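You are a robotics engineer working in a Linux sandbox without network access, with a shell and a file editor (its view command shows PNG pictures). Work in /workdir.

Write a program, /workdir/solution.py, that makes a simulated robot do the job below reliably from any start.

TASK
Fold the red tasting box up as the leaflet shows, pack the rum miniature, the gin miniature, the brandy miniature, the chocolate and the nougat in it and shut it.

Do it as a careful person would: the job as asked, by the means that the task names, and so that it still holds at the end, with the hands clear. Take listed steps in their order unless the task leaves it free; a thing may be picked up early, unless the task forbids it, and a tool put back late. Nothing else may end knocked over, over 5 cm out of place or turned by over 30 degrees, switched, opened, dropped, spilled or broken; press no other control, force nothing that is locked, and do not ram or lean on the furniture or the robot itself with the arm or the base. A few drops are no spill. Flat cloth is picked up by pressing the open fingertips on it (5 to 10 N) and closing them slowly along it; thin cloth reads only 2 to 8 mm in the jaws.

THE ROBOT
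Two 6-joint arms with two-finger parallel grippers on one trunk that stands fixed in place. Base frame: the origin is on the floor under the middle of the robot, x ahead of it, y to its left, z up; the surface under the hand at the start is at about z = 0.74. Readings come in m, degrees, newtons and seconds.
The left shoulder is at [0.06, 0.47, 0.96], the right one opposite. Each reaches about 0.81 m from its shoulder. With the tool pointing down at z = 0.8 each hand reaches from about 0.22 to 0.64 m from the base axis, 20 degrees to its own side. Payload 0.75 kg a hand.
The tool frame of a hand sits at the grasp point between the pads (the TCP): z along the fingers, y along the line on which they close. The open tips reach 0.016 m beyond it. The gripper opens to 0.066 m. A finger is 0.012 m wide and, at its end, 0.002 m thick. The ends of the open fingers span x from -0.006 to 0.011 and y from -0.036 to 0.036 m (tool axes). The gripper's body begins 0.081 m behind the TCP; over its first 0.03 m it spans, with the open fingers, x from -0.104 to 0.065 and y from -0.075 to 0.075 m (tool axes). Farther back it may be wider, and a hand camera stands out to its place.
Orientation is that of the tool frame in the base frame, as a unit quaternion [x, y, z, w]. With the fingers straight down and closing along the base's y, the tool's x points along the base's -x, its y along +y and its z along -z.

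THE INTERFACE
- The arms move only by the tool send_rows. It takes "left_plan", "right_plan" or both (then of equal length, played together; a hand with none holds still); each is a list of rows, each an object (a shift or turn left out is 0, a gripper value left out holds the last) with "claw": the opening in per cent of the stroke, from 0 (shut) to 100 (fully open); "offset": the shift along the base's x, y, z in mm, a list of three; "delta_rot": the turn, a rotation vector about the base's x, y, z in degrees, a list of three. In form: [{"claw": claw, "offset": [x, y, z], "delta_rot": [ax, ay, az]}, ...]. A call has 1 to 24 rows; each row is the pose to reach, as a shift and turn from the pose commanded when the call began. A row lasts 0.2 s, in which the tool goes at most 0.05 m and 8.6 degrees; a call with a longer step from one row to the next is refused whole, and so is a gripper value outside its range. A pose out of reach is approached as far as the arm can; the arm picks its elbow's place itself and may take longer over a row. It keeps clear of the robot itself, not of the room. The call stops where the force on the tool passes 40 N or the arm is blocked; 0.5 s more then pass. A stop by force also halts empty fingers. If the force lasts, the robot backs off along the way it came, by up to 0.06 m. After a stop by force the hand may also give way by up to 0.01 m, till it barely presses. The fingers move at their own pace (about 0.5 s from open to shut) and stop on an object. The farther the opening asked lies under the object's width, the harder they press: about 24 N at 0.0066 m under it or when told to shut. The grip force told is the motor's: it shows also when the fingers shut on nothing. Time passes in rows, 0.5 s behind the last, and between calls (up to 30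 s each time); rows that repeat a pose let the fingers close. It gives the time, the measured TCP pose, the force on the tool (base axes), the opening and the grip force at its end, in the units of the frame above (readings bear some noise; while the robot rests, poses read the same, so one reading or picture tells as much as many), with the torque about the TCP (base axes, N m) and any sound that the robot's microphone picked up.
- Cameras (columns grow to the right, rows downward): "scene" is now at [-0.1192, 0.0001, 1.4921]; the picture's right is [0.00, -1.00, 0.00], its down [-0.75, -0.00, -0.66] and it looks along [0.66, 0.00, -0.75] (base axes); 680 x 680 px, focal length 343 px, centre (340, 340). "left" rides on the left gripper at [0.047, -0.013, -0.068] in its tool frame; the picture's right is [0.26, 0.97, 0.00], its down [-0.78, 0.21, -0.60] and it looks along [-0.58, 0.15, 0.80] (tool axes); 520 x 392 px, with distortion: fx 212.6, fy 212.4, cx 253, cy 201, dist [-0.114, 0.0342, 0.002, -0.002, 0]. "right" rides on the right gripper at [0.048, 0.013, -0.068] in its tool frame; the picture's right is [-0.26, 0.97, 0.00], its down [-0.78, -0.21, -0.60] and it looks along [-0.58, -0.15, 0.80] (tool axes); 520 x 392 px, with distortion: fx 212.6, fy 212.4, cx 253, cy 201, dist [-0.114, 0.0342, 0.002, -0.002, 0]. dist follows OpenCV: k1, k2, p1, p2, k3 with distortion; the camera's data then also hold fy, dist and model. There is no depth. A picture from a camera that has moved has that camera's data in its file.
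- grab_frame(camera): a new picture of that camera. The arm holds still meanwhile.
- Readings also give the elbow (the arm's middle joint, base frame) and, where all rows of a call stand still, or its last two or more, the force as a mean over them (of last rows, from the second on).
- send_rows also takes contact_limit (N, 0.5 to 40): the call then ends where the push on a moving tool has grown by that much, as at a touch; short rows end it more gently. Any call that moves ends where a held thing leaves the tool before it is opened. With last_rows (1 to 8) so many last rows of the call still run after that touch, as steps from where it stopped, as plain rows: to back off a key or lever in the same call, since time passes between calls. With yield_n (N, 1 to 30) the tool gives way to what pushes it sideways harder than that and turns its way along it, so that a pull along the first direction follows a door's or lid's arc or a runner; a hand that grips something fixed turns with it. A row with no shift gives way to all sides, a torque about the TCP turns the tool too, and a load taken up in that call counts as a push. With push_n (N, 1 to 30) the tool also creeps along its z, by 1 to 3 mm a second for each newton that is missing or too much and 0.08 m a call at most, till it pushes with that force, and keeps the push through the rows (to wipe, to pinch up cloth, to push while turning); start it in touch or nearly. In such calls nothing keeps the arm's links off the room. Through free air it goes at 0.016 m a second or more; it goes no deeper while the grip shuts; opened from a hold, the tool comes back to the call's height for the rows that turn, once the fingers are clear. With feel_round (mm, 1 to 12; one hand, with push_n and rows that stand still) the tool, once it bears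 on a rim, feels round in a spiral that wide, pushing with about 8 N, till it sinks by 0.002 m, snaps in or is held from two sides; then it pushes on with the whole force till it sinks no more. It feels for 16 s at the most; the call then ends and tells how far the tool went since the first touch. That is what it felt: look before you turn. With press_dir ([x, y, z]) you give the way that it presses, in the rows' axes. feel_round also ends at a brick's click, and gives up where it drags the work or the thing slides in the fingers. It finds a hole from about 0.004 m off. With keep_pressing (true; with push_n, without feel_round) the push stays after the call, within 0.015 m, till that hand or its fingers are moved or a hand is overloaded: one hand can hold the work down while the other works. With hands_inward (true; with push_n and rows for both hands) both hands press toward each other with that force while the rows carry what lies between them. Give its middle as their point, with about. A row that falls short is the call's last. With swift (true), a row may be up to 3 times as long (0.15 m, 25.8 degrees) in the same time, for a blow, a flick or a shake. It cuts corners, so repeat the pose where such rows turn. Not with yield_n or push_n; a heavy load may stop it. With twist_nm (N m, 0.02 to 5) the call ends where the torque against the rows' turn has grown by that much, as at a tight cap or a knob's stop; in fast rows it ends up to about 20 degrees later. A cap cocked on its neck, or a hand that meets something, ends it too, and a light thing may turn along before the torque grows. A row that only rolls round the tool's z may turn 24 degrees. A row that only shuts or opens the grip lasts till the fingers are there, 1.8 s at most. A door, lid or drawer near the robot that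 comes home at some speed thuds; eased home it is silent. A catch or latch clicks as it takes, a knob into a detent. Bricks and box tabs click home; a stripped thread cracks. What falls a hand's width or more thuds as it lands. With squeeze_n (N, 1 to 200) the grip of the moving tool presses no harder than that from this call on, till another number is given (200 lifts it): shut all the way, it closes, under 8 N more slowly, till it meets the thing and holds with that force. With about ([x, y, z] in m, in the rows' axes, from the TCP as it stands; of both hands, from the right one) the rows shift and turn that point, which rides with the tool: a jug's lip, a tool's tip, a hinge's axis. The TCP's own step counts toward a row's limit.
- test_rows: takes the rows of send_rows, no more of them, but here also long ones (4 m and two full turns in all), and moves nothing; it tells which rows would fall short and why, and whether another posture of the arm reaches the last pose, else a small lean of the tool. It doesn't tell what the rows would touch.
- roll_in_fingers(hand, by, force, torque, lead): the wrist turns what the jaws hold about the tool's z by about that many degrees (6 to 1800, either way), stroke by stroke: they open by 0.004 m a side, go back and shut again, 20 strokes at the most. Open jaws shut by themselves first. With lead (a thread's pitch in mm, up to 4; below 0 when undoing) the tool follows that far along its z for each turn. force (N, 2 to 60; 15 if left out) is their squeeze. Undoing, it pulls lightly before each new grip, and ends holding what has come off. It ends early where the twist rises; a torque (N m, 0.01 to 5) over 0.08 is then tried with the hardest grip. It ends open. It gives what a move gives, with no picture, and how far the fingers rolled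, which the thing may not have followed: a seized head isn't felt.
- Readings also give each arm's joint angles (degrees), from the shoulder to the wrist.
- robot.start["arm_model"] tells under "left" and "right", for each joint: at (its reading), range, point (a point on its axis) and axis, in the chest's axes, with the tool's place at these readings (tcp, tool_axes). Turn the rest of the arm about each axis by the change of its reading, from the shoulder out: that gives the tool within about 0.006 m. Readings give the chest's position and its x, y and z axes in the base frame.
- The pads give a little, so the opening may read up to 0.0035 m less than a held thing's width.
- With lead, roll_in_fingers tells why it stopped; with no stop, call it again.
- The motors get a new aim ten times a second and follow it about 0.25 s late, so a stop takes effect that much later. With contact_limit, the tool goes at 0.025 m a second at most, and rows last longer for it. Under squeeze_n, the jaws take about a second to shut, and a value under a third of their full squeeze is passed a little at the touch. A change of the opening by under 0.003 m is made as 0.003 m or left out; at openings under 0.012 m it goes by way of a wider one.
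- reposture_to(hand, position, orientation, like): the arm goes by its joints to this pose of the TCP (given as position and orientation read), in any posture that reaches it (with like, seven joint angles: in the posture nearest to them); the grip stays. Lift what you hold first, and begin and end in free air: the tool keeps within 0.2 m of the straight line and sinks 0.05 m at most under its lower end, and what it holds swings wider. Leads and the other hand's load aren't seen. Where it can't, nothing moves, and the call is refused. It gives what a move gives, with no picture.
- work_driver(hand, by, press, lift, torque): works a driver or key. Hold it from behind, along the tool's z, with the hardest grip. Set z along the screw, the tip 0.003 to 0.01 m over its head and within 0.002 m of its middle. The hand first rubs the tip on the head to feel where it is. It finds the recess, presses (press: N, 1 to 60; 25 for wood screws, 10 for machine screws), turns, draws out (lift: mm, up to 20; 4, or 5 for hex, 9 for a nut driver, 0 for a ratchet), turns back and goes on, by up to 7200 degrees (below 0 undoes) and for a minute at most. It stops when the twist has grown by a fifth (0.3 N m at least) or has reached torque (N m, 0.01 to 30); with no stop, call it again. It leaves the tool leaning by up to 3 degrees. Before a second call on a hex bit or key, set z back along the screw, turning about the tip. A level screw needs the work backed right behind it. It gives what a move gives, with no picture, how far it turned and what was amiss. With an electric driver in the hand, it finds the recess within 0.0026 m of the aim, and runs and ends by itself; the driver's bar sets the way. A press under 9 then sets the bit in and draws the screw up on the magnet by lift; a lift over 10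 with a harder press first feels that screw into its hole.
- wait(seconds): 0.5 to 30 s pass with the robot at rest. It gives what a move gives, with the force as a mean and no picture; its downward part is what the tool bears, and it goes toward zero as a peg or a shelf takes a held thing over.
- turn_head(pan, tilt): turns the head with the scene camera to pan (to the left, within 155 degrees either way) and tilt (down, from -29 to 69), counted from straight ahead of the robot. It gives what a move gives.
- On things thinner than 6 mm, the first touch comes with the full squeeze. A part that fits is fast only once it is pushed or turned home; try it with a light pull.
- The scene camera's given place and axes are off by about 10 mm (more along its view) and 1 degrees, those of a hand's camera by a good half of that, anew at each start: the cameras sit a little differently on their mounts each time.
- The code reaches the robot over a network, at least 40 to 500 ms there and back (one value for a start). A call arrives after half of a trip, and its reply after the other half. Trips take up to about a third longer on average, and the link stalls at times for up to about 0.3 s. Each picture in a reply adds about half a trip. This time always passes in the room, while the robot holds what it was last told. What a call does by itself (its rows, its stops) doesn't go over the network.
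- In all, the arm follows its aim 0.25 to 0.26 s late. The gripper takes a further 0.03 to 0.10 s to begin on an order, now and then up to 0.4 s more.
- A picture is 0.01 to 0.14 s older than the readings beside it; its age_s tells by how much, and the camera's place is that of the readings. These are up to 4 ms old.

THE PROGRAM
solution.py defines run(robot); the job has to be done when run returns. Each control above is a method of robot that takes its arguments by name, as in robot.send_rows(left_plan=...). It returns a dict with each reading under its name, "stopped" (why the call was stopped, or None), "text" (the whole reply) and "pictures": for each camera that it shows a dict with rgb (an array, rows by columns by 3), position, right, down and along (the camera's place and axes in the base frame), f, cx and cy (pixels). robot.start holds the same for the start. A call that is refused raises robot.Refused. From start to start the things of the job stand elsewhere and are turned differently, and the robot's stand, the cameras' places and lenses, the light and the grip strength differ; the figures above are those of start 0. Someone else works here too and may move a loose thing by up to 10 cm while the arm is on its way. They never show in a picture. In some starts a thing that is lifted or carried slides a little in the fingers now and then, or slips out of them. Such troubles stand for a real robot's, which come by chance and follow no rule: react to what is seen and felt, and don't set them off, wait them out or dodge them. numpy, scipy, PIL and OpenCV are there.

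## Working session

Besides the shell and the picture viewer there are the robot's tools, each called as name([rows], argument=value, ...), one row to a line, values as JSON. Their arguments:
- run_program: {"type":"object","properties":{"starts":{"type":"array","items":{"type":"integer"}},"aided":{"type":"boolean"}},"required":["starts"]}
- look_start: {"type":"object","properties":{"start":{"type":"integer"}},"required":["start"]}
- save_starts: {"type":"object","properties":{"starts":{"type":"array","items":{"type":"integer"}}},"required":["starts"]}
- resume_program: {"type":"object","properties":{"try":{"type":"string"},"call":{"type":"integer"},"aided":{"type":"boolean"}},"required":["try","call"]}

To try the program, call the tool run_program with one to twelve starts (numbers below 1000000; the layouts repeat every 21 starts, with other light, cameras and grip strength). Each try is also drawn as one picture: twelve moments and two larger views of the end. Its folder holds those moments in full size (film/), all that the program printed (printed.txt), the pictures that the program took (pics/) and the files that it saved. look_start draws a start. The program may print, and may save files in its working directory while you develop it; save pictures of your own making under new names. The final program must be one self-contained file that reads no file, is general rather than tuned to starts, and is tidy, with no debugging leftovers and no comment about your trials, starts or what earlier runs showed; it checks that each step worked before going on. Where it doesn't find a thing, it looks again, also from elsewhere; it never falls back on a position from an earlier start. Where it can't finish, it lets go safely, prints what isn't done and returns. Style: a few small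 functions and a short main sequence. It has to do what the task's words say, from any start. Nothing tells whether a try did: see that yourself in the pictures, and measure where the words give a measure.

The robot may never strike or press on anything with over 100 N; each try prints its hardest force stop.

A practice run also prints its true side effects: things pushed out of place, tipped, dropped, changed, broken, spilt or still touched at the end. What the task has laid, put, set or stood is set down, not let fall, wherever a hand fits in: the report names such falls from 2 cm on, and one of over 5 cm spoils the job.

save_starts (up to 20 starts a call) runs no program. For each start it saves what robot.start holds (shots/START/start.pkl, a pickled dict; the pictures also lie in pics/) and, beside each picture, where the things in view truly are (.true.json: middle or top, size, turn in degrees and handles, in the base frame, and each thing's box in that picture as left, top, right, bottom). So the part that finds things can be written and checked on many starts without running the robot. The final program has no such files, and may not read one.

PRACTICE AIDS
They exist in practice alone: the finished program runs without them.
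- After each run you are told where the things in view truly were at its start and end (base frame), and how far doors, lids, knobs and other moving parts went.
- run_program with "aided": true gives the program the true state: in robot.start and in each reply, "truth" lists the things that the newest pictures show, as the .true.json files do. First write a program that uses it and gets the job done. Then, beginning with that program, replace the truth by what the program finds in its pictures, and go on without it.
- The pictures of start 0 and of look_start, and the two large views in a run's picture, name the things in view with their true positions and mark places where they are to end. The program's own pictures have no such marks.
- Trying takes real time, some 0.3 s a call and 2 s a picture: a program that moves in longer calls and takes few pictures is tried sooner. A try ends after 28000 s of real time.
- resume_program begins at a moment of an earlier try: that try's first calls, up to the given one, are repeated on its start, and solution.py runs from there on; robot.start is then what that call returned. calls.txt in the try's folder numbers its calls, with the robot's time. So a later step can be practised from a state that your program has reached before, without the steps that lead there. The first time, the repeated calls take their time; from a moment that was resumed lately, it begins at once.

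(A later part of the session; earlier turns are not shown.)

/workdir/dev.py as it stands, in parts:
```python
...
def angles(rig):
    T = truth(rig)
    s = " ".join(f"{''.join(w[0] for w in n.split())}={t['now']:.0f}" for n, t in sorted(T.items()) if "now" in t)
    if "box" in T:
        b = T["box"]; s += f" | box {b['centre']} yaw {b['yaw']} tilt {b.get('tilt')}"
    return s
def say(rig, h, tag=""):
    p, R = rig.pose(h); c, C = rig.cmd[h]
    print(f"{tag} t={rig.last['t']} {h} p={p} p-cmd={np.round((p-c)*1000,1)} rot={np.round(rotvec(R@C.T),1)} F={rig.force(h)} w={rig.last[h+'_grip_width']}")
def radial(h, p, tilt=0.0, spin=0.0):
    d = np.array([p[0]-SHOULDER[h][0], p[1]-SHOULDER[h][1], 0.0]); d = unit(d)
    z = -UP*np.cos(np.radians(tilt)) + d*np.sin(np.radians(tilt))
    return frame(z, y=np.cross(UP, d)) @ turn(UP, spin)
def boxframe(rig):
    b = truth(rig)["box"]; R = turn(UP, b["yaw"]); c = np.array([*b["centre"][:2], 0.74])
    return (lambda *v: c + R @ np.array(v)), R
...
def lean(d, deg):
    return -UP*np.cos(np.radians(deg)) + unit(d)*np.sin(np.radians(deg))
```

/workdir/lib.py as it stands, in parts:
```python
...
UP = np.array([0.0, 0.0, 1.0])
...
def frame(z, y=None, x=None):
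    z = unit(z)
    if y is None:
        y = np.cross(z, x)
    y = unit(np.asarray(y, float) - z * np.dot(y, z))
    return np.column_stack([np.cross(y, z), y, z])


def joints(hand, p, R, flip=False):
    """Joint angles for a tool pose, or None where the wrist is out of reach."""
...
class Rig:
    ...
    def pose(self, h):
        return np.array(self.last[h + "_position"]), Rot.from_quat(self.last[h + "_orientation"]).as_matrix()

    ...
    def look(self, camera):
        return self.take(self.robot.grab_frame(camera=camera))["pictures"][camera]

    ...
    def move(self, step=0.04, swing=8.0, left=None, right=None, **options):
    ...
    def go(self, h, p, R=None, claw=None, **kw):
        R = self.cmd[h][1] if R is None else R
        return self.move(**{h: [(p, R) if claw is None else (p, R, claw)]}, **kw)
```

run_program(starts=[19], aided=true)

```text
start 19: the program ran to its end; ended at 28 s after 35 calls; force stops 0; side effects: tasting box is still touched; picture: runs/006_start19/film.png
truly, at the start (base frame, m): red tasting box middle [0.399, -0.024, 0.741], turned -4.0 degrees; rum miniature middle [0.287, -0.279, 0.75], turned 180.0 degrees; red tasting box inside top [0.399, -0.022, 0.743], turned -4.0 degrees; gin miniature middle [0.404, -0.297, 0.75], turned -104.0 degrees; brandy miniature middle [0.397, -0.482, 0.75], turned -76.0 degrees; chocolate middle [0.364, 0.359, 0.749], turned -86.0 degrees; nougat middle [0.636, 0.298, 0.749], turned -16.0 degrees; red tasting box inner wall middle [0.386, -0.178, 0.741], turned to 0.0 degrees (shut 90.0, open 0.0); red tasting box wall top middle [0.389, -0.152, 0.741], turned to -0.0 degrees (shut 90.0, open 0.0); red tasting box front wall middle [0.391, -0.124, 0.741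], turned to -0.0 degrees (shut 90.0, open 0.0); red tasting box left front ear middle [0.265, -0.116, 0.741], turned to -0.0 degrees (shut 90.0, open 0.0); red tasting box right front ear middle [0.516, -0.136, 0.741], turned to -0.0 degrees (shut 90.0, open 0.0); red tasting box left back ear middle [0.281, 0.086, 0.741], turned to 0.0 degrees (shut 90.0, open 0.0); red tasting box left lid wing middle [0.299, 0.184, 0.741], turned to 0.0 degrees (shut 90.0, open 0.0); red tasting box back wall middle [0.406, 0.077, 0.741], turned to -0.0 degrees (shut 90.0, open 0.0); red tasting box lid middle [0.414, 0.172, 0.741], turned to 0.0 degrees (shut 90.0, open 0.0)
truly, at the end (base frame, m): red tasting box middle [0.409, -0.037, 0.741], turned -5.0 degrees; rum miniature middle [0.287, -0.279, 0.75], turned 180.0 degrees; red tasting box inside top [0.409, -0.035, 0.743], turned -5.0 degrees; gin miniature middle [0.404, -0.297, 0.75], turned -104.0 degrees; brandy miniature middle [0.397, -0.482, 0.75], turned -76.0 degrees; chocolate middle [0.364, 0.359, 0.749], turned -86.0 degrees; nougat middle [0.636, 0.298, 0.749], turned -16.0 degrees; red tasting box left side middle [0.284, -0.027, 0.742], turned to 0.0 degrees (shut 90.0, open 0.0); red tasting box back wall middle [0.417, 0.064, 0.742], turned to 0.0 degrees (shut 90.0, open 0.0); red tasting box left front ear middle [0.276, -0.129, 0.742], turned to 0.0 degrees (shut 90.0, open 0.0); red tasting box left back ear middle [0.292, 0.073, 0.742], turned to 0.0 degrees (shut 90.0, open 0.0); red tasting box right side middle [0.534, -0.046, 0.742], turned to 0.0 degrees (shut 90.0, open 0.0); red tasting box right back ear middle [0.542, 0.053, 0.742], turned to 0.0 degrees (shut 90.0, open 0.0); red tasting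 box lid middle [0.424, 0.159, 0.742], turned to -0.0 degrees (shut 90.0, open 0.0); red tasting box front wall middle [0.401, -0.137, 0.742], turned to 0.0 degrees (shut 90.0, open 0.0); red tasting box wall top middle [0.399, -0.164, 0.742], turned to 0.0 degrees (shut 90.0, open 0.0)
truly, parts that move: red tasting box inner wall turns from 90 (shut) to 0 (open) degrees: 0 at the start, 0 to 0 on the way, 0 at the end; red tasting box wall top turns from 90 (shut) to 0 (open) degrees: -0 at the start, -0 to -0 on the way, 0 at the end; red tasting box front wall turns from 90 (shut) to 0 (open) degrees: -0 at the start, -0 to -0 on the way, 0 at the end; red tasting box left front ear turns from 90 (shut) to 0 (open) degrees: -0 at the start, -0 to -0 on the way, 0 at the end; red tasting box right front ear turns from 90 (shut) to 0 (open) degrees: -0 at the start, -0 to -0 on the way, -0 at the end; red tasting box left back ear turns from 90 (shut) to 0 (open) degrees: 0 at the start, 0 to 0 on the way, 0 at the end; red tasting box left lid wing turns from 90 (shut) to 0 (open) degrees: 0 at the start, 0 to 0 on the way, 0 at the end; red tasting box back wall turns from 90 (shut) to 0 (open) degrees: -0 at the start, -0 to -0 on the way, 0 at the end
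t=[0. 0. 0.] F=[1.5 0.5 1. ] w=0.066
bw=0 fw=0 lbe=0 lfe=0 ls=0 l=-0 rbe=0 rlw=0 rs=0 wt=0 | box [0.408, -0.036, 0.741] yaw -5.0 tilt 0
STOP None ["right hand out of reach, approached as far as the arm can: row 1 (row 1: the arm would meet the robot's body; short by 0.035 m and 0.0 degrees)"]
 t=21.6 right p=[ 0.2629 -0.0445  0.7865] p-cmd=[0. 0. 0.] rot=[0. 0. 0.] F=[1. 1. 2.] w=0.066
bw=0 fw=0 lbe=0 lfe=0 ls=0 l=-0 rbe=0 rlw=0 rs=0 wt=0 | box [0.408, -0.036, 0.741] yaw -5.0 tilt 0
STOP None ["right hand out of reach, approached as far as the arm can: row 1 (row 1: the arm would meet the robot's body; short by 0.034 m and 0.0 degrees)"]
 t=22.6 right p=[ 0.2628 -0.0446  0.7864] p-cmd=[0. 0. 0.] rot=[0. 0. 0.] F=[0.4 0.3 1.3] w=0.066
bw=0 fw=0 lbe=0 lfe=0 ls=0 l=-0 rbe=0 rlw=0 rs=0 wt=0 | box [0.408, -0.036, 0.741] yaw -5.0 tilt 0
STOP None ["right hand out of reach, approached as far as the arm can: row 1 (row 1: the arm would meet the robot's body; short by 0.031 m and 0.0 degrees)"]
 t=23.4 right p=[ 0.2627 -0.0446  0.7863] p-cmd=[0. 0. 0.] rot=[0. 0. 0.] F=[0.9 0.6 1. ] w=0.066
bw=0 fw=0 lbe=0 lfe=0 ls=0 l=-0 rbe=0 rlw=0 rs=0 wt=0 | box [0.409, -0.036, 0.741] yaw -5.0 tilt 0
STOP None ["right hand out of reach, approached as far as the arm can: row 1 (row 1: the arm would meet the robot's body; short by 0.028 m and 0.0 degrees)"]
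 t=24.2 right p=[ 0.2627 -0.0447  0.7862] p-cmd=[0. 0. 0.] rot=[0. 0. 0.] F=[-1.2 -1.8  0.9] w=0.066
bw=0 fw=0 lbe=0 lfe=0 ls=0 l=-0 rbe=0 rlw=0 rs=0 wt=0 | box [0.409, -0.036, 0.741] yaw -5.0 tilt 0
 t=25.0 right p=[ 0.2818 -0.0443  0.7771] p-cmd=[-7.1 -0.4 -1.2] rot=[-0.4  0.2  0.3] F=[-1.3 -4.5  1. ] w=0.066
bw=0 fw=0 lbe=0 lfe=0 ls=0 l=-0 rbe=0 rlw=0 rs=0 wt=0 | box [0.409, -0.036, 0.741] yaw -5.0 tilt 0
 t=25.9 right p=[ 0.287  -0.0477  0.7764] p-cmd=[-1.9 -3.8 -5.9] rot=[-0.7  0.3 -0.4] F=[-0.7 -3.5  0.7] w=0.066
bw=0 fw=0 lbe=0 lfe=0 ls=0 l=-0 rbe=0 rlw=0 rs=0 wt=0 | box [0.409, -0.036, 0.741] yaw -5.0 tilt 0
 t=26.7 right p=[ 0.2866 -0.0491  0.7768] p-cmd=[-2.3 -5.2 -9.5] rot=[-1.1  0.4 -0.3] F=[-0.7 -2.3 -0.8] w=0.066
bw=0 fw=0 lbe=0 lfe=0 ls=0 l=-0 rbe=0 rlw=0 rs=0 wt=0 | box [0.409, -0.036, 0.741] yaw -5.0 tilt 0
 t=27.5 right p=[ 0.2861 -0.0497  0.7771] p-cmd=[ -2.8  -5.8 -13.2] rot=[-1.5  0.6 -0.3] F=[-0.3  0.5 -2.3] w=0.066
bw=0 fw=0 lbe=0 lfe=0 ls=0 l=-0 rbe=0 rlw=0 rs=0 wt=0 | box [0.409, -0.037, 0.741] yaw -5.0 tilt 0
bw=0 fw=0 lbe=0 lfe=0 ls=0 l=-0 rbe=0 rs=0 wt=0 | box [0.409, -0.037, 0.741] yaw -5.0 tilt 0
```

```bash
cd /workdir; head -32 runs/006_start19/printed.txt | cut -c1-200; python3 sheet.py 6 3 1 4:
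```

```text
[ 73.3249  38.2671  94.6886 -27.6619  45.9519   6.5635] [51.5442 43.7232 92.5366  0.      8.7402 -0.    ]
 t=2.8 left p=[0.4116 0.0227 0.8065] p-cmd=[-4.4  1.   1.4] rot=[-0.3  0.8 -0.8] F=[-1.9  0.5  2. ] w=0.0
 t=2.8 right p=[ 0.2621 -0.0462  0.8183] p-cmd=[ 1.1 -4.3  2. ] rot=[-0.1  1.5 -0.3] F=[-1.8 -3.1  1. ] w=0.066
 t=3.6 left p=[0.4113 0.0239 0.7724] p-cmd=[-4.7  2.2  2.3] rot=[-0.3  0.9 -0.9] F=[-1.3 -0.5  1.2] w=0.0
 t=4.4 left p=[0.4112 0.0245 0.7656] p-cmd=[-4.8  2.8  0.5] rot=[-0.1  1.  -0.8] F=[-2.1  1.3  2.5] w=0.0
 t=5.3 left p=[0.4118 0.0237 0.7638] p-cmd=[-4.2  2.   3.7] rot=[-0.4  0.7 -0.7] F=[-3.7  3.   6.2] w=0.0
 t=6.1 left p=[0.4132 0.0224 0.7636] p-cmd=[-2.8  0.7  8.5] rot=[-0.9  0.3 -0.6] F=[-4.3  4.7  9.3] w=0.0
 t=7.0 left p=[0.415  0.0203 0.7634] p-cmd=[-1.  -1.4 13.3] rot=[-1.3 -0.  -0.6] F=[-6.2  6.2 13.7] w=0.0
 t=7.9 left p=[0.4168 0.0183 0.7634] p-cmd=[ 0.8 -3.4 18.3] rot=[-2.  -0.5 -0.6] F=[-5.8  7.8 17.5] w=0.0
 t=8.7 left p=[0.4182 0.0164 0.7634] p-cmd=[ 2.2 -5.3 23.3] rot=[-2.4 -0.8 -0.6] F=[-6.8  8.  20.5] w=0.0
 t=9.6 left p=[0.4202 0.0143 0.7633] p-cmd=[ 4.2 -7.4 28.2] rot=[-2.8 -1.3 -0.7] F=[-7.7  9.2 22.5] w=0.0
STOP None ["right hand out of reach, approached as far as the arm can: row 1 (row 1: the arm would meet the robot's body; short by 0.006 m and 0.0 degrees)"]
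 t=10.4 right p=[ 0.2634 -0.043   0.7892] p-cmd=[0. 0. 0.] rot=[0. 0. 0.] F=[1.1 0.4 0.7] w=0.066
STOP None ["right hand out of reach, approached as far as the arm can: row 1 (row 1: the arm would meet the robot's body; short by 0.014 m and 0.0 degrees)"]
 t=11.2 right p=[ 0.2634 -0.0433  0.7885] p-cmd=[0. 0. 0.] rot=[0. 0. 0.] F=[0.3 0.2 1.4] w=0.066
STOP None ["right hand out of reach, approached as far as the arm can: row 1 (row 1: the arm would meet the robot's body; short by 0.017 m and 0.0 degrees)"]
 t=12.0 right p=[ 0.2633 -0.0434  0.7884] p-cmd=[0. 0. 0.] rot=[0. 0. 0.] F=[ 1.1 -0.3  1.4] w=0.066
STOP None ["right hand out of reach, approached as far as the arm can: row 1 (row 1: the arm would meet the robot's body; short by 0.019 m and 0.0 degrees)"]
 t=12.8 right p=[ 0.2632 -0.0435  0.7882] p-cmd=[0. 0. 0.] rot=[0. 0. 0.] F=[-0.1 -0.4  2. ] w=0.066
STOP None ["right hand out of reach, approached as far as the arm can: row 1 (row 1: the arm would meet the robot's body; short by 0.022 m and 0.0 degrees)"]
 t=13.7 right p=[ 0.2632 -0.0436  0.7881] p-cmd=[0. 0. 0.] rot=[0. 0. 0.] F=[ 0.7 -0.6  1.8] w=0.066
STOP None ["right hand out of reach, approached as far as the arm can: row 1 (row 1: the arm would meet the robot's body; short by 0.025 m and 0.0 degrees)"]
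 t=14.5 right p=[ 0.263  -0.0436  0.788 ] p-cmd=[0. 0. 0.] rot=[0. 0. 0.] F=[0.9 0.1 1.1] w=0.066
STOP None ["right hand out of reach, approached as far as the arm can: row 1 (row 1: the arm would meet the robot's body; short by 0.028 m and 0.0 degrees)"]
 t=15.3 right p=[ 0.2629 -0.0437  0.7879] p-cmd=[0. 0. 0.] rot=[0. 0. 0.] F=[-0.3 -0.5  1.3] w=0.066
bw=0 fw=0 lbe=0 lfe=0 ls=0 l=-0 rbe=0 rlw=0 rs=0 wt=0 | box [0.408, -0.036, 0.741] yaw -4.0 tilt 0
STOP None ["right hand out of reach, approached as far as the arm can: row 1 (row 1: the arm would meet the robot's body; short by 0.026 m and 0.0 degrees)"]
 t=16.4 right p=[ 0.2635 -0.0437  0.7871] p-cmd=[0. 0. 0.] rot=[0. 0. 0.] F=[0.6 1.3 1. ] w=0.066
bw=0 fw=0 lbe=0 lfe=0 ls=0 l=-0 rbe=0 rlw=0 rs=0 wt=0 | box [0.408, -0.036, 0.741] yaw -4.0 tilt 0
STOP None ["right hand out of reach, approached as far as the arm can: row 1 (row 1: the arm would meet the robot's body; short by 0.026 m and 0.0 degrees)"]
 t=17.3 right p=[ 0.2634 -0.0439  0.787 ] p-cmd=[0. 0. 0.] rot=[0. 0. 0.] F=[1.2 2.1 0.6] w=0.066
bw=0 fw=0 lbe=0 lfe=0 ls=0 l=-0 rbe=0 rlw=0 rs=0 wt=0 | box [0.408, -0.036, 0.741] yaw -4.0 tilt 0
```

View /workdir/v/a.png

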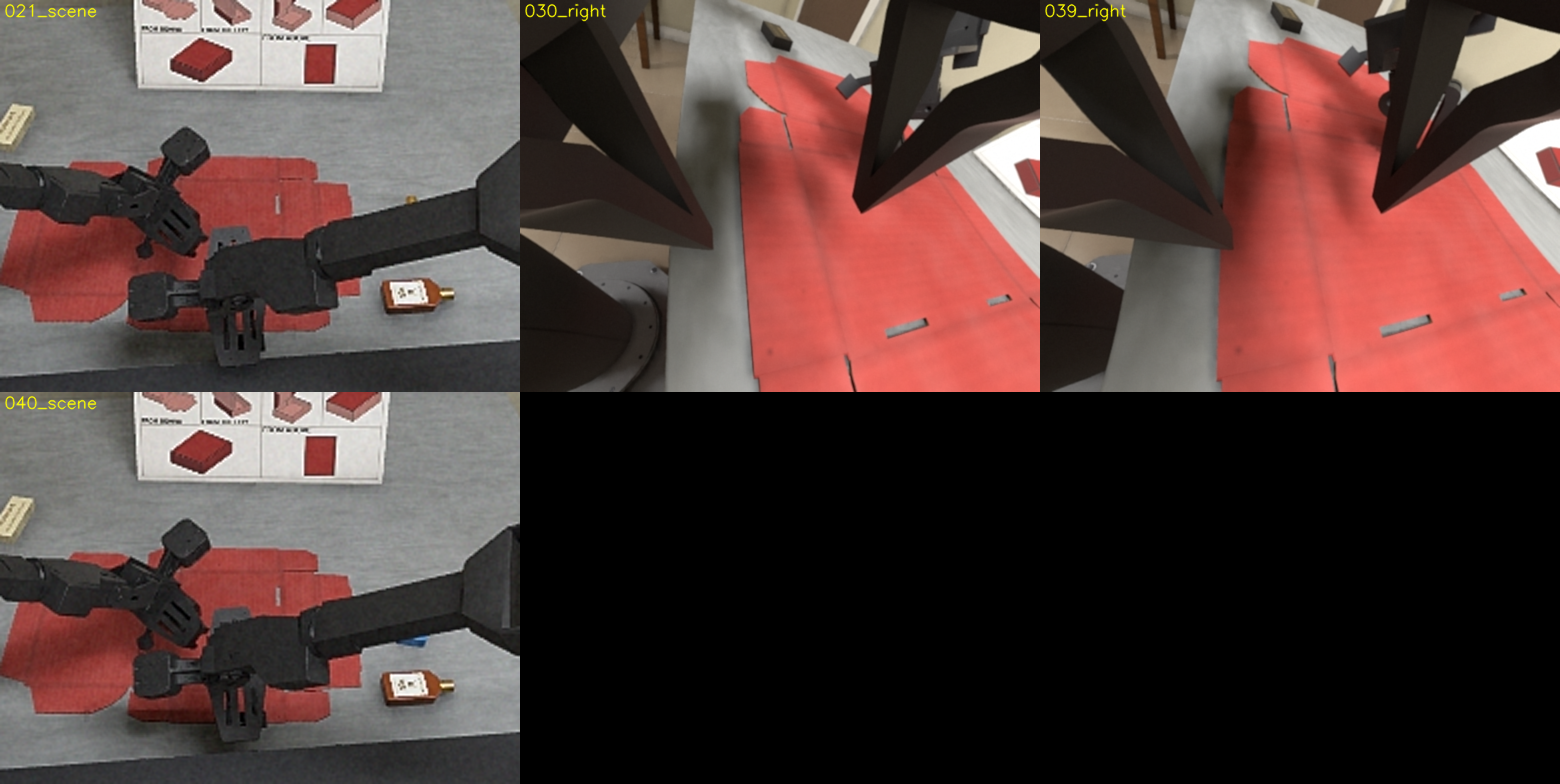

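```bash
cd /workdir
cat >> dev.py <<'EOF'
LOG = []
_take = Rig.take
def _t(self, reply):
    r = _take(self, reply)
    LOG.append(({k: v for k, v in reply.items() if k != "pictures"}, getattr(self, "cmd", None) and dict(self.cmd)))
    for l in reply["text"].split("\n"):
        if "sound" in l or "heard" in l or "click" in l: print("SOUND", l)
    return r
Rig.take = _t
def dump():
    pickle.dump(LOG, open("log.pkl", "wb"))
def touch(rig, h, depth=0.04, limit=3.0):
    p, R = rig.cmd[h]
    rig.go(h, p - UP*depth, step=0.004, contact_limit=limit); say(rig, h, "touch")
EOF
cat > e2.py <<'EOF'
def run(robot):
    rig = Rig(robot)
    B, RB = boxframe(rig); X, Y = RB[:,0], RB[:,1]
    pl = B(-0.02, 0.0, 0.016); Rl = radial("right", pl, 35)
    pl = B(-0.02, 0.0, 0.002) - Rl @ [0,0,0.016]
    tilt = 20; h = "left"
    Rr = frame(lean(-X, tilt), x=Y)
    s = np.sign(Rr[:,1] @ -X)
    tip = np.array([0.0025, -s*0.033, 0.016])
    at = lambda x, z, y=-0.05: B(x, y, z) - Rr @ tip
    print(joints(h, at(0.165,0), Rr), joints("right", pl, Rl))
    rig.move(left=[(at(0.165,0.1), Rr, 100)])
    rig.move(right=[(pl+[0,0,0.03], Rl, 0)], left=[(at(0.165,0.025), Rr, 100)])
    say(rig,"left"); say(rig,"right")
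    touch(rig, "right"); print(rig.last["text"][:300])
    rig.go("right", rig.cmd["right"][0]-UP*0.014); say(rig, "right")
    touch(rig, h)
    z0 = (rig.pose(h)[0] + Rr@tip)[2]-0.74; print("z0", z0)
    rig.look(h); rig.look("scene"); print(angles(rig))
    for k in range(7):
        rig.go(h, at(0.16-0.004*k,z0-0.002)); say(rig,h); print(angles(rig))
    rig.look(h)
    for k in range(8):
        rig.go(h, at(0.136,z0+0.004*k)); say(rig,h); print(angles(rig))
    rig.look(h); rig.look("scene"); print(angles(rig)); dump()
EOF
./mk e2.py
```

```text
(no output)
```

run_program(starts=[0], aided=true)

```text
start 0: the program ran to its end; ended at 28 s after 25 calls; force stops 1, the hardest at 40 N; side effects: none; picture: runs/007_start0/film.png
truly, at the start (base frame, m): red tasting box middle [0.395, 0.125, 0.741], turned 137.0 degrees; rum miniature middle [0.529, -0.433, 0.75], turned -111.0 degrees; red tasting box inside top [0.394, 0.123, 0.743], turned 137.0 degrees; gin miniature middle [0.375, -0.299, 0.75], turned -10.0 degrees; brandy miniature middle [0.282, -0.233, 0.75], turned 91.0 degrees; chocolate middle [0.371, 0.387, 0.749], turned -27.0 degrees; nougat middle [0.645, 0.408, 0.749], turned 132.0 degrees; red tasting box left lid wing middle [0.345, -0.1, 0.741], turned to 0.0 degrees (shut 90.0, open 0.0); red tasting box lid middle [0.262, -0.02, 0.741], turned to -0.0 degrees (shut 90.0, open 0.0); red tasting box lid flap middle [0.201, -0.087, 0.741], turned to 0.0 degrees (shut 90.0, open 0.0); red tasting box left back ear middle [0.42, -0.034, 0.741], turned to 0.0 degrees (shut 90.0, open 0.0); red tasting box right back ear middle [0.235, 0.136, 0.741], turned to 0.0 degrees (shut 90.0, open 0.0); red tasting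 box back wall middle [0.327, 0.05, 0.741], turned to -0.0 degrees (shut 90.0, open 0.0); red tasting box right side middle [0.302, 0.21, 0.741], turned to 0.0 degrees (shut 90.0, open 0.0); red tasting box right lid wing middle [0.175, 0.056, 0.741], turned to 0.0 degrees (shut 90.0, open 0.0); red tasting box left side middle [0.488, 0.04, 0.741], turned to 0.0 degrees (shut 90.0, open 0.0)
truly, at the end (base frame, m): red tasting box middle [0.402, 0.123, 0.742], turned 136.0 degrees; red tasting box inside top [0.401, 0.122, 0.743], turned 136.0 degrees; gin miniature middle [0.375, -0.299, 0.75], turned -10.0 degrees; brandy miniature middle [0.282, -0.233, 0.75], turned 91.0 degrees; chocolate middle [0.371, 0.387, 0.749], turned -27.0 degrees; nougat middle [0.645, 0.408, 0.749], turned 132.0 degrees; red tasting box right side middle [0.311, 0.209, 0.742], turned to -0.0 degrees (shut 90.0, open 0.0); red tasting box right front ear middle [0.382, 0.284, 0.742], turned to 0.0 degrees (shut 90.0, open 0.0); red tasting box back wall middle [0.333, 0.05, 0.742], turned to -0.0 degrees (shut 90.0, open 0.0); red tasting box left side middle [0.493, 0.036, 0.742], turned to 0.0 degrees (shut 90.0, open 0.0); red tasting box front wall middle [0.472, 0.196, 0.742], turned to -0.0 degrees (shut 90.0, open 0.0); red tasting box left back ear middle [0.424, -0.036, 0.742], turned to 0.0 degrees (shut 90.0, open 0.0); red tasting box wall top middle [0.49, 0.216, 0.742], turned to 0.0 degrees (shut 90.0, open 0.0); red tasting box left front ear middle [0.564, 0.111, 0.742], turned to 0.0 degrees (shut 90.0, open 0.0); red tasting box right back ear middle [0.242, 0.137, 0.742], turned to 0.0 degrees (shut 90.0, open 0.0); red tasting box inner wall middle [0.509, 0.235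, 0.742], turned to 0.0 degrees (shut 90.0, open 0.0)
truly, parts that move: red tasting box left lid wing turns from 90 (shut) to 0 (open) degrees: 0 at the start, 0 to 0 on the way, 0 at the end; red tasting box lid turns from 90 (shut) to 0 (open) degrees: -0 at the start, -0 to -0 on the way, -0 at the end; red tasting box lid flap turns from 90 (shut) to 0 (open) degrees: 0 at the start, 0 to 0 on the way, 0 at the end; red tasting box left back ear turns from 90 (shut) to 0 (open) degrees: 0 at the start, 0 to 0 on the way, 0 at the end; red tasting box right back ear turns from 90 (shut) to 0 (open) degrees: 0 at the start, 0 to 0 on the way, 0 at the end; red tasting box back wall turns from 90 (shut) to 0 (open) degrees: -0 at the start, -0 to -0 on the way, -0 at the end; red tasting box right side turns from 90 (shut) to 0 (open) degrees: 0 at the start, 0 to 0 on the way, -0 at the end; red tasting box right lid wing turns from 90 (shut) to 0 (open) degrees: 0 at the start, 0 to 0 on the way, 0 at the end
  28.2] w=0.0659
bw=0 fw=0 iw=-0 lbe=0 lfe=0 ls=0 rbe=0 rfe=0 rs=0 wt=-0 | box [0.397, 0.128, 0.742] yaw 138.0 tilt 0
STOP stopped in row 1 (left hand): the force on the tool passed its limit at 40 N (the readings are from after the stop); the commanded pose is now the measured one []
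 t=17.9 left p=[0.33   0.254  0.7672] p-cmd=[0. 0. 0.] rot=[0. 0. 0.] F=[-1.8  0.3  5.8] w=0.0659
bw=0 fw=0 iw=-0 lbe=0 lfe=0 ls=0 rbe=0 rfe=0 rs=0 wt=-0 | box [0.397, 0.128, 0.742] yaw 138.0 tilt 0
 t=18.9 left p=[0.3425 0.2443 0.767 ] p-cmd=[-7.5  5.6 -0.1] rot=[ 0.5  0.4 -0.5] F=[-10.6   7.1  16.2] w=0.0659
bw=-0 fw=-0 iw=-0 lbe=0 lfe=0 ls=0 rbe=0 rfe=0 rs=-0 wt=0 | box [0.398, 0.127, 0.742] yaw 137.0 tilt 0
 t=20.3 left p=[0.3476 0.2411 0.7687] p-cmd=[-2.4  2.4 -0.4] rot=[ 0.1 -0.1 -0.3] F=[-2.4  3.3  2.1] w=0.0659
bw=-0 fw=-0 iw=-0 lbe=0 lfe=0 ls=0 rbe=0 rfe=0 rs=-0 wt=0 | box [0.402, 0.123, 0.742] yaw 136.0 tilt 0
 t=21.2 left p=[0.3463 0.2418 0.7684] p-cmd=[-3.7  3.1 -4.7] rot=[ 0.4  0.3 -0.4] F=[-1.1  1.  -2.9] w=0.0659
bw=-0 fw=-0 iw=0 lbe=0 lfe=0 ls=0 rbe=0 rfe=0 rs=-0 wt=0 | box [0.402, 0.123, 0.742] yaw 136.0 tilt 0
 t=22.2 left p=[0.3457 0.2423 0.7709] p-cmd=[-4.3  3.6 -6.2] rot=[ 0.5  0.6 -0.4] F=[ 0.2  0.4 -3.2] w=0.0659
bw=-0 fw=-0 iw=0 lbe=0 lfe=0 ls=0 rbe=0 rfe=0 rs=-0 wt=0 | box [0.402, 0.123, 0.742] yaw 136.0 tilt 0
 t=23.2 left p=[0.346  0.2428 0.7738] p-cmd=[-4.   4.1 -7.3] rot=[ 0.6  0.6 -0.3] F=[ 0.8  0.3 -2.5] w=0.0659
bw=-0 fw=-0 iw=0 lbe=0 lfe=0 ls=0 rbe=0 rfe=0 rs=-0 wt=0 | box [0.402, 0.123, 0.742] yaw 136.0 tilt 0
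 t=24.1 left p=[0.3464 0.2423 0.7788] p-cmd=[-3.6  3.6 -6.3] rot=[ 0.5  0.4 -0.3] F=[ 0.   0.1 -2.6] w=0.0659
bw=-0 fw=-0 iw=0 lbe=0 lfe=0 ls=0 rbe=0 rfe=0 rs=-0 wt=0 | box [0.402, 0.123, 0.742] yaw 136.0 tilt 0
 t=25.1 left p=[0.346  0.2421 0.7821] p-cmd=[-4.   3.4 -7. ] rot=[ 0.5  0.4 -0.4] F=[ 0.5 -0.5 -3. ] w=0.0659
bw=-0 fw=-0 iw=0 lbe=0 lfe=0 ls=0 rbe=0 rfe=0 rs=-0 wt=0 | box [0.402, 0.123, 0.742] yaw 136.0 tilt 0
 t=26.1 left p=[0.3461 0.2423 0.7861] p-cmd=[-3.9  3.6 -7. ] rot=[ 0.6  0.4 -0.4] F=[ 0.6 -0.1 -3.3] w=0.0659
bw=-0 fw=-0 iw=0 lbe=0 lfe=0 ls=0 rbe=0 rfe=0 rs=-0 wt=0 | box [0.402, 0.123, 0.742] yaw 136.0 tilt 0
 t=27.1 left p=[0.3459 0.2422 0.7898] p-cmd=[-4.1  3.5 -7.3] rot=[ 0.6  0.4 -0.4] F=[ 0.   0.  -2.5] w=0.0659
bw=-0 fw=-0 iw=0 lbe=0 lfe=0 ls=0 rbe=0 rfe=0 rs=-0 wt=0 | box [0.402, 0.123, 0.742] yaw 136.0 tilt 0
bw=-0 fw=-0 iw=0 lbe=0 lfe=0 ls=0 rbe=0 rfe=0 rs=-0 wt=0 | box [0.402, 0.123, 0.742] yaw 136.0 tilt 0
```

```bash
cd /workdir; head -32 runs/007_start0/printed.txt | cut -c1-200; python3 sheet.py 7 3 1 3:
```

```text
[ 36.996   17.9548 137.4531  23.63     5.1206  60.8097] [58.9775 59.8562 58.0183 -0.     27.1255  0.    ]
 t=4.7 left p=[0.3273 0.257  0.7989] p-cmd=[-1.5 -1.5  7.6] rot=[ 0.  -0.9  0.5] F=[ 0.3 -1.3  1.5] w=0.0659
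 t=4.7 right p=[0.4041 0.092  0.7783] p-cmd=[ -0.8 -11.5  -6.8] rot=[-0.5  1.5 -0.1] F=[-4.6 -6.6  1.8] w=0.0
STOP stopped in row 8 (right hand): the force on the tool changed by as much as was asked; the commanded pose now lies on the row's line, as far along as the tool got []
touch t=7.1 right p=[0.4059 0.0976 0.7618] p-cmd=[0. 0. 0.] rot=[0. 0. 0.] F=[1.3 2.8 1.1] w=0.0
t: 7.1
left_position: [0.3278, 0.2577, 0.7987]
left_orientation: [-0.394, 0.901, -0.162, 0.078]
left_wrist_force: [0.9, 0.4, 0.8]
left_wrist_torque: [-0.01, 0.08, -0.01]
left_grip_width: 0.0659
left_grasp_force: 0.1
left_joint angles: [37.8, 11.2, 0.0, 137.8, 5.5, 10.4, 79.9]
left_elbow: [0.1521, 0.
 t=8.1 right p=[0.4069 0.0992 0.7618] p-cmd=[ 1.   1.6 14. ] rot=[ 0.7 -0.3  0. ] F=[-3.6 -6.8  7.4] w=0.0
STOP stopped in row 11 (left hand): the force on the tool changed by as much as was asked; the commanded pose now lies on the row's line, as far along as the tool got []
touch t=11.0 left p=[0.33   0.2569 0.7691] p-cmd=[0. 0. 0.] rot=[0. 0. 0.] F=[-0.2 -0.1  3.6] w=0.0655
z0 0.002778253337678449
bw=0 fw=0 iw=-0 lbe=0 lfe=0 ls=0 rbe=0 rfe=0 rs=0 wt=-0 | box [0.397, 0.128, 0.741] yaw 138.0 tilt 0
 t=12.8 left p=[0.3292 0.2567 0.7689] p-cmd=[-3.3  1.6  1.8] rot=[0.  0.5 0. ] F=[-1.5  2.5  3.9] w=0.0659
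bw=0 fw=0 iw=-0 lbe=0 lfe=0 ls=0 rbe=0 rfe=0 rs=0 wt=-0 | box [0.397, 0.128, 0.741] yaw 138.0 tilt 0
 t=13.8 left p=[0.3294 0.2563 0.7685] p-cmd=[-6.   3.9  1.4] rot=[ 0.4  0.9 -0. ] F=[-6.9  4.8  7.8] w=0.0659
bw=0 fw=0 iw=-0 lbe=0 lfe=0 ls=0 rbe=0 rfe=0 rs=0 wt=-0 | box [0.397, 0.128, 0.742] yaw 138.0 tilt 0
 t=14.8 left p=[0.3295 0.2559 0.7684] p-cmd=[-8.8  6.3  1.3] rot=[ 0.6  1.1 -0.1] F=[-10.4   9.5  17.2] w=0.0659
bw=0 fw=0 iw=-0 lbe=0 lfe=0 ls=0 rbe=0 rfe=0 rs=0 wt=-0 | box [0.397, 0.128, 0.742] yaw 138.0 tilt 0
 t=15.8 left p=[0.3297 0.2555 0.768 ] p-cmd=[-11.5   8.6   0.9] rot=[ 1.   1.7 -0.1] F=[-13.8  11.5  20. ] w=0.0659
bw=0 fw=0 iw=-0 lbe=0 lfe=0 ls=0 rbe=0 rfe=0 rs=0 wt=-0 | box [0.397, 0.128, 0.742] yaw 138.0 tilt 0
 t=16.7 left p=[0.33   0.2551 0.7677] p-cmd=[-14.2  10.9   0.6] rot=[ 1.3  2.  -0.3] F=[-16.1  15.7  28.2] w=0.0659
bw=0 fw=0 iw=-0 lbe=0 lfe=0 ls=0 rbe=0 rfe=0 rs=0 wt=-0 | box [0.397, 0.128, 0.742] yaw 138.0 tilt 0
STOP stopped in row 1 (left hand): the force on the tool passed its limit at 40 N (the readings are from after the stop); the commanded pose is now the measured one []
 t=17.9 left p=[0.33   0.254  0.7672] p-cmd=[0. 0. 0.] rot=[0. 0. 0.] F=[-1.8  0.3  5.8] w=0.0659
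bw=0 fw=0 iw=-0 lbe=0 lfe=0 ls=0 rbe=0 rfe=0 rs=0 wt=-0 | box [0.397, 0.128, 0.742] yaw 138.0 tilt 0
```

View /workdir/v/a.png

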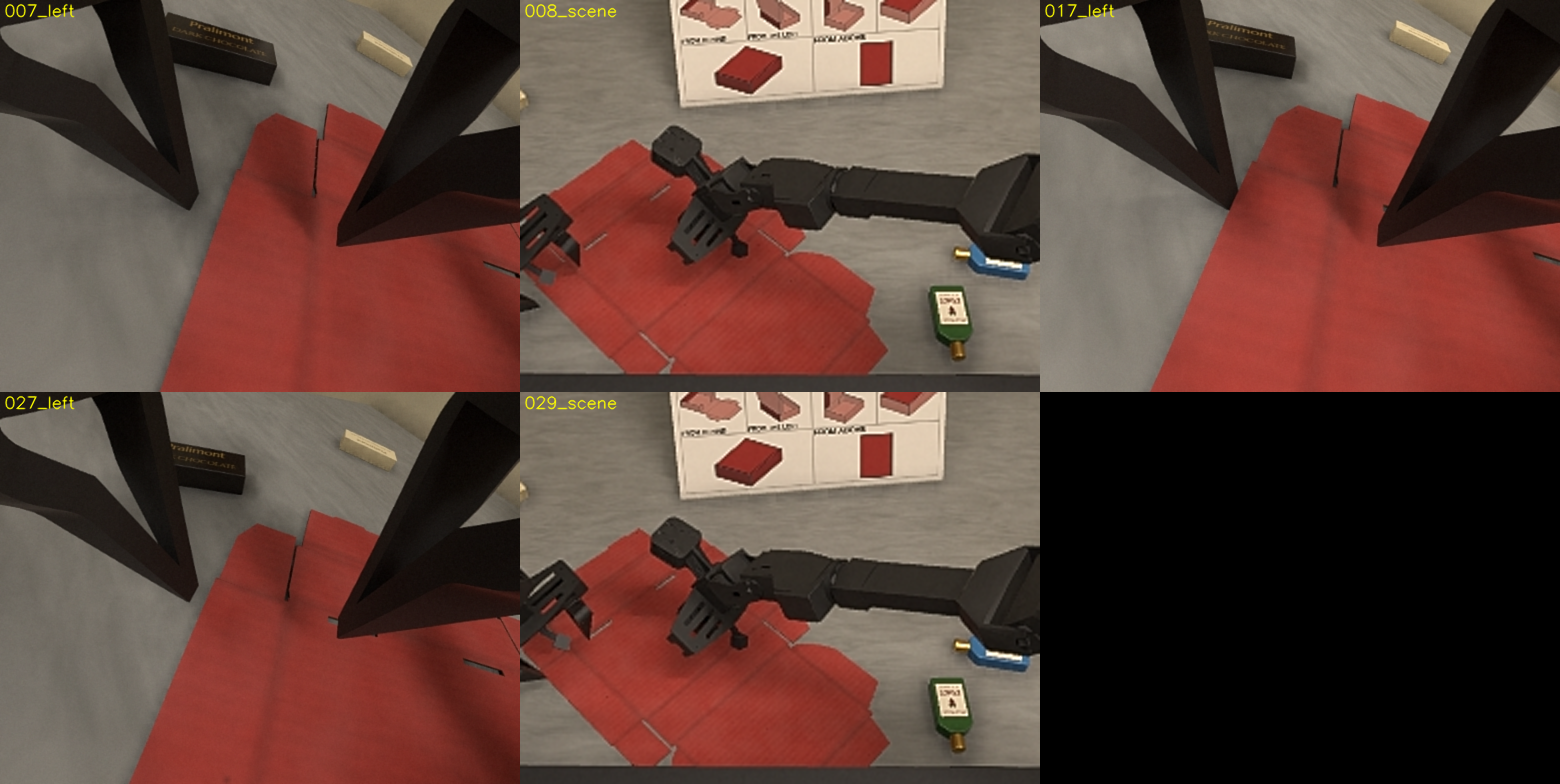

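```bash
cd /workdir
cat > tmpl.py <<'EOF'
import pickle,json,cv2,numpy as np
S=2000 # px per m
x0,x1,y0,y1=-0.17,0.17,-0.2,0.33
gx,gy=np.meshgrid(np.arange(x0,x1,1/S),np.arange(y0,y1,1/S))
def red(im):
    f=im.astype(np.float32)
    return (f[...,0]-(f[...,1]+f[...,2])/2)/(f.sum(-1)/3+10)
ims=[];ms=[]
for s in range(21):
    d=pickle.load(open(f'shots/{s}/start.pkl','rb'));p=d['pictures']['scene']
    b=[t for t in json.load(open(f'shots/{s}/pics/000_scene.true.json'))['things'] if t['name']=='red tasting box'][0]
    a=np.radians(b['yaw']);c=b['centre']
    P=np.stack([c[0]+gx*np.cos(a)-gy*np.sin(a),c[1]+gx*np.sin(a)+gy*np.cos(a),0*gx+0.742],-1)-p['position']
    z=P@p['along'];u=P@p['right']/z*p['f']+p['cx'];v=P@p['down']/z*p['f']+p['cy']
    im=cv2.remap(p['rgb'],u.astype(np.float32),v.astype(np.float32),cv2.INTER_CUBIC)
    ims.append(im)
ref=ims[1]
use=[1,3,4,5,6,8,15,16,17,18,19,20,2,11]
def norm(im):
    f=im.astype(np.float32);r=f[...,0]-(f[...,1]+f[...,2])/2
    return r
R=norm(ims[19])
for it in range(2):
    out=[];Hs=[]
    for s in use:
        H=np.eye(3,dtype=np.float32);m=cv2.erode((ims[s].max(-1)>70).astype(np.uint8),np.ones((15,15)))
        for blur in (21,7,2):
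            _,H=cv2.findTransformECC(cv2.GaussianBlur(R,(0,0),blur),cv2.GaussianBlur(norm(ims[s]),(0,0),blur),H,cv2.MOTION_HOMOGRAPHY,(3,30,1e-5),m,1)
        out.append(cv2.warpPerspective(ims[s],H,R.shape[::-1],flags=cv2.INTER_CUBIC|cv2.WARP_INVERSE_MAP,borderMode=cv2.BORDER_REPLICATE));Hs.append(H)
    A=np.median(np.array(out),0);R=norm(A)
A=cv2.warpPerspective(A.astype(np.uint8),np.mean(Hs,0),R.shape[::-1],borderMode=cv2.BORDER_REPLICATE)
cv2.imwrite('v/tmpl.png',A[:,:,::-1])
V=A.copy()
for x in np.arange(-0.15,0.16,0.05): cv2.line(V,(int((x-x0)*S),0),(int((x-x0)*S),15),(0,0,255),1);cv2.putText(V,f'{x*1000:.0f}',(int((x-x0)*S),28),0,0.4,(0,0,255))
for y in np.arange(-0.2,0.33,0.05): cv2.line(V,(0,int((y-y0)*S)),(15,int((y-y0)*S)),(0,0,255),1);cv2.putText(V,f'{y*1000:.0f}',(0,int((y-y0)*S)-2),0,0.4,(0,0,255))
cv2.imwrite('v/a.png',V[:,:,::-1])
EOF
python3 tmpl.py
```

```text
(no output)
```

View /workdir/v/a.png

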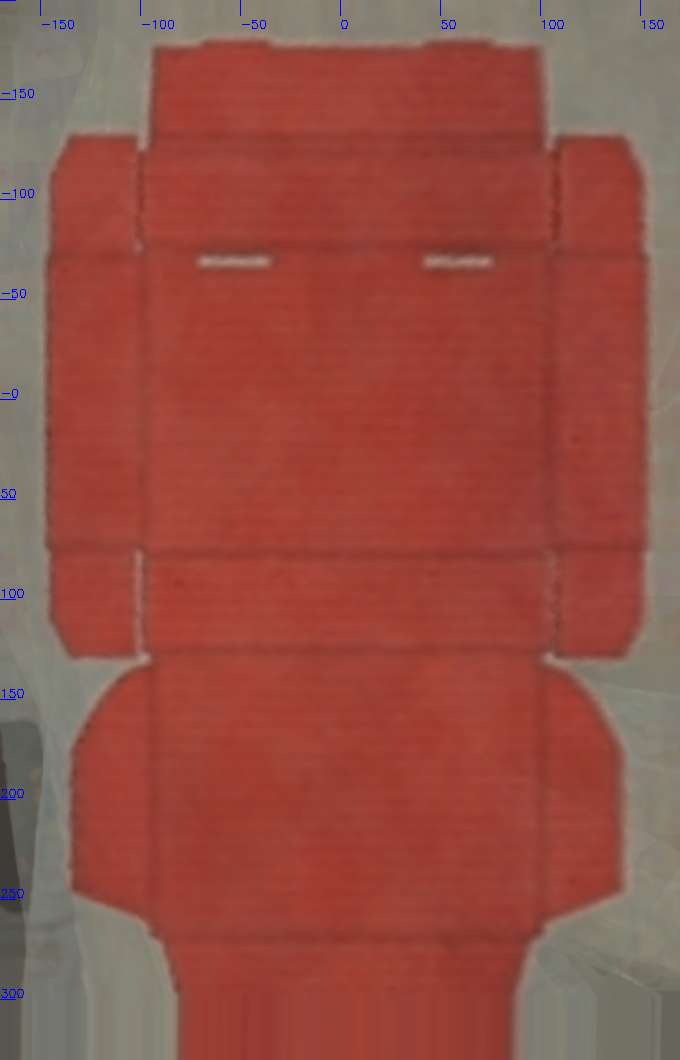

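```bash
cd /workdir; cat > tfit.py <<'EOF'
import json,glob,cv2,numpy as np,sys
from scipy.spatial.transform import Rotation as Rot
from scipy.optimize import least_squares
from scipy.ndimage import map_coordinates
np.set_printoptions(precision=1,suppress=True,linewidth=200)
V0=dict(a=(0,-177),b=(39,-177),c=(41,-180),d=(71,-180),e=(73,-177),f=(98,-177),g=(98,-124),h=(101,-124),i=(101,-76.5),j=(106,-74),k=(106,-130),l=(138,-130),m=(148.5,-110),n=(148.5,-74),
 o=(150,-74),p=(150,74),q=(148.5,74),r=(148.5,110),s=(138,130),t=(106,130),u=(106,74),v=(101,76.5),w=(101,124),x=(97,124),y=(97,131),z=(108,134),A=(119,143),B=(129,156),C=(137,175),D=(137,246),E=(97,261),F=(97,268),G=(93,268),H=(82,306),I=(0,306),
 J=(39,-72),K=(74,-72),L=(74,-67),M=(39,-67))
names=list(V0);V=np.array(list(V0.values()),float)
n=names.index('I');edges=[(i,i+1) for i in range(n)]+[(n+1,n+4),(n+4,n+3),(n+3,n+2),(n+2,n+1)]
def samples(V):
    P=[];N=[]
    for sx in (1,-1):
        for (i,j),k in zip(edges,CNT):
            for t in (np.arange(k)+0.5)/k:
                d=V[j]-V[i];nn=np.array([d[1],-d[0]])/np.linalg.norm(d)
                P.append((V[i]+t*d)*[sx,1]);N.append(nn*[sx,1])
    return np.array(P),np.array(N)
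CNT=[int(np.linalg.norm(V[j]-V[i])/3.5) for i,j in edges]
def load(f):
    c=json.load(open(f[:-4]+'.json'));c={k:np.array(v) if isinstance(v,list) else v for k,v in c.items()};c['rgb']=cv2.imread(f)[:,:,::-1];return c
def proj(c,d,P):
    R=Rot.from_rotvec(np.radians(d[3:])).as_matrix()@np.column_stack([c['right'],c['down'],c['along']])
    q=(P-c['position']-d[:3]/1000)@R;z=np.maximum(q[:,2],1e-3);x=q[:,0]/z;y=q[:,1]/z
    r2=x*x+y*y;ok=(q[:,2]>0.01)&(r2<3.2)
    if 'dist' in c:
        k1,k2,p1,p2,_=c['dist'];g=1+k1*r2+k2*r2*r2
        x,y=x*g+2*p1*x*y+p2*(r2+2*x*x),y*g+p1*(r2+2*y*y)+2*p2*x*y
    return np.column_stack([x*c['f']+c['cx']-OFF,y*c.get('fy',c['f'])+c['cy']-OFF]),ok
OFF=0.5
cams=[]
for f in sorted(glob.glob('runs/005_start19/pics/*.png')):
    if 'scene' in f or int(f.split('/')[-1][:3])<18: continue
    c=load(f);c['box']=(0.399,-0.024,-4.4);c['name']=f;cams.append(c)
for c in cams:
    f=c['rgb'].astype(np.float32);c['red']=f[...,0]-(f[...,1]+f[...,2])/2
    dark=cv2.morphologyEx(((f.max(-1)<75)&(c['red']<25)).astype(np.uint8),cv2.MORPH_OPEN,np.ones((7,7)));c['dark']=cv2.dilate(dark,np.ones((9,9))).astype(np.float32)
def world(c,P,z=0.7425):
    a=np.radians(c['box'][2]);return np.column_stack([c['box'][0]+(P[:,0]*np.cos(a)-P[:,1]*np.sin(a))/1000,c['box'][1]+(P[:,0]*np.sin(a)+P[:,1]*np.cos(a))/1000,np.full(len(P),z)])
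def match(c,d,V,w):
    P,N=samples(V);u,ok=proj(c,d,world(c,P));T=np.column_stack([-N[:,1],N[:,0]])
    t=proj(c,d,world(c,P+T*0.5))[0]-u;nn=np.column_stack([t[:,1],-t[:,0]]);nn/=np.linalg.norm(nn,axis=1)[:,None]+1e-9
    nn*=np.sign(((proj(c,d,world(c,P+N*0.5))[0]-u)*nn).sum(1))[:,None]
    s=np.arange(-w-1,w+1.1,0.5);G=u[:,None]+nn[:,None]*s[None,:,None]
    pr=map_coordinates(c['red'],[G[...,1],G[...,0]],order=1,cval=np.nan);dk=map_coordinates(c['dark'],[G[...,1],G[...,0]],order=0,cval=1)
    g=np.nan_to_num(pr[:,:-4]-pr[:,4:]);g[dk[:,2:-2]>0]=0;k=(g*np.exp(-0.5*(s[2:-2]/w)**2)).argmax(1);i=np.arange(len(k))
    ok&=(g[i,k]>22)&(k>0)&(k<g.shape[1]-1);k=np.clip(k,1,g.shape[1]-2)
    a,b,e=g[i,k-1],g[i,k],g[i,k+1];off=s[2:-2][k]+0.25*np.clip((a-e)/np.minimum(a-2*b+e,-1e-6),-1,1)
    return ok,u+nn*off[:,None],nn
def res(c,d,P,m):
    ok,q,nn=m;return ((proj(c,d,world(c,P[ok]))[0]-q[ok])*nn[ok]).sum(1)
D=np.zeros((len(cams),6));P,_=samples(V)
for k,c in enumerate(cams):
    for w in (30,25,20,12,8,5,3):
        m=match(c,D[k],V,w)
        D[k]=least_squares(lambda d:np.r_[res(c,d,P,m)/w*3,d/[10,10,10,3,3,3]],D[k],loss='cauchy').x
Vi=V.copy()
for w in (5,4,3,3):
    ms=[match(c,D[k],V,w) for k,c in enumerate(cams)]
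    def f(x):
        Vx=x[:V.size].reshape(-1,2);Px,_=samples(Vx);Dx=x[V.size:].reshape(-1,6)
        return np.concatenate([res(c,Dx[k],Px,ms[k]) for k,c in enumerate(cams)]+[(Vx-Vi).ravel()/2,(Dx/[10,10,10,3,3,3]).ravel()])
    x=least_squares(f,np.r_[V.ravel(),D.ravel()],loss='cauchy',f_scale=0.7,max_nfev=8).x;V=x[:V.size].reshape(-1,2);D=x[V.size:].reshape(-1,6)
print({n:tuple(np.round(v,1).tolist()) for n,v in zip(names,V)})
P,_=samples(V);out=[]
for k,c in enumerate(cams):
    h='left' if 'left' in c['name'] else 'right';Rc=np.column_stack([c['right'],c['down'],c['along']])
    tcp=np.array([0.005,-0.0435,0.080]) if 0 else None
    r=res(c,D[k],P,ms[k]);print(c['name'][-14:],D[k],len(r),np.round(np.median(abs(r)),2))
    im=cv2.resize(c['rgb'][:,:,::-1],None,fx=1.5,fy=1.5);u,ok=proj(c,D[k],world(c,P))
    for a,o in zip(u[ok],ms[k][0][ok]): cv2.circle(im,tuple(((a+0.5)*1.5*16-8).astype(int).tolist()),16,(0,255,0) if o else (255,0,0),-1,cv2.LINE_AA,4)
    out.append(im[::-1,::-1])
cv2.imwrite('v/a.png',np.vstack([np.hstack([out[1],out[3]]),np.hstack([out[5],out[8]])]))
EOF
time python3 tfit.py
```

```text
{'a': (-0.0, -177.1), 'b': (38.3, -177.1), 'c': (40.3, -180.0), 'd': (71.4, -180.1), 'e': (73.4, -177.1), 'f': (95.8, -177.1), 'g': (99.0, -124.0), 'h': (102.8, -124.0), 'i': (102.4, -75.1), 'j': (104.8, -73.3), 'k': (104.8, -132.9), 'l': (137.4, -132.8), 'm': (147.5, -112.6), 'n': (147.3, -74.0), 'o': (149.3, -74.0), 'p': (149.2, 74.0), 'q': (147.3, 74.0), 'r': (147.4, 109.1), 's': (137.4, 129.1), 't': (104.8, 129.0), 'u': (105.1, 73.6), 'v': (101.0, 76.1), 'w': (101.0, 123.8), 'x': (97.3, 124.0), 'y': (97.7, 131.3), 'z': (107.6, 134.4), 'A': (118.4, 143.8), 'B': (127.7, 157.3), 'C': (136.8, 175.3), 'D': (136.8, 245.9), 'E': (98.4, 261.0), 'F': (97.0, 268.4), 'G':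 (92.2, 268.2), 'H': (80.3, 307.7), 'I': (-0.0, 307.6), 'J': (37.6, -72.1), 'K': (74.2, -72.0), 'L': (74.2, -67.5), 'M': (37.7, -67.5)}
/020_right.png [ 4.8  0.5  0.9 -2.2  0.1  4.4] 365 0.08
/022_right.png [ 4.1  1.6  1.6 -1.8 -0.4  4.8] 374 0.08
/024_right.png [ 3.   2.   0.6 -2.4 -0.1  4.4] 229 0.08
/026_right.png [ 2.8  1.8  2.6 -1.9 -0.9  4.3] 329 0.09
/029_right.png [ 2.2  1.9  1.5 -2.3 -0.8  4.1] 236 0.08
s/033_left.png [ 2.9  3.4  7.   1.5 -0.3  1.5] 302 0.07
s/035_left.png [2.8 4.4 6.9 1.  0.1 1.3] 278 0.08
s/037_left.png [0.3 3.4 6.6 1.2 0.2 1.6] 127 0.08
s/039_left.png [ 3.7  4.3  6.4  1.  -0.3  1.4] 283 0.12
s/042_left.png [ 1.5  3.9  6.4  1.2 -0.1  1.7] 159 0.08
real	0m20.687s
user	0m21.879s
sys	0m0.205s
```

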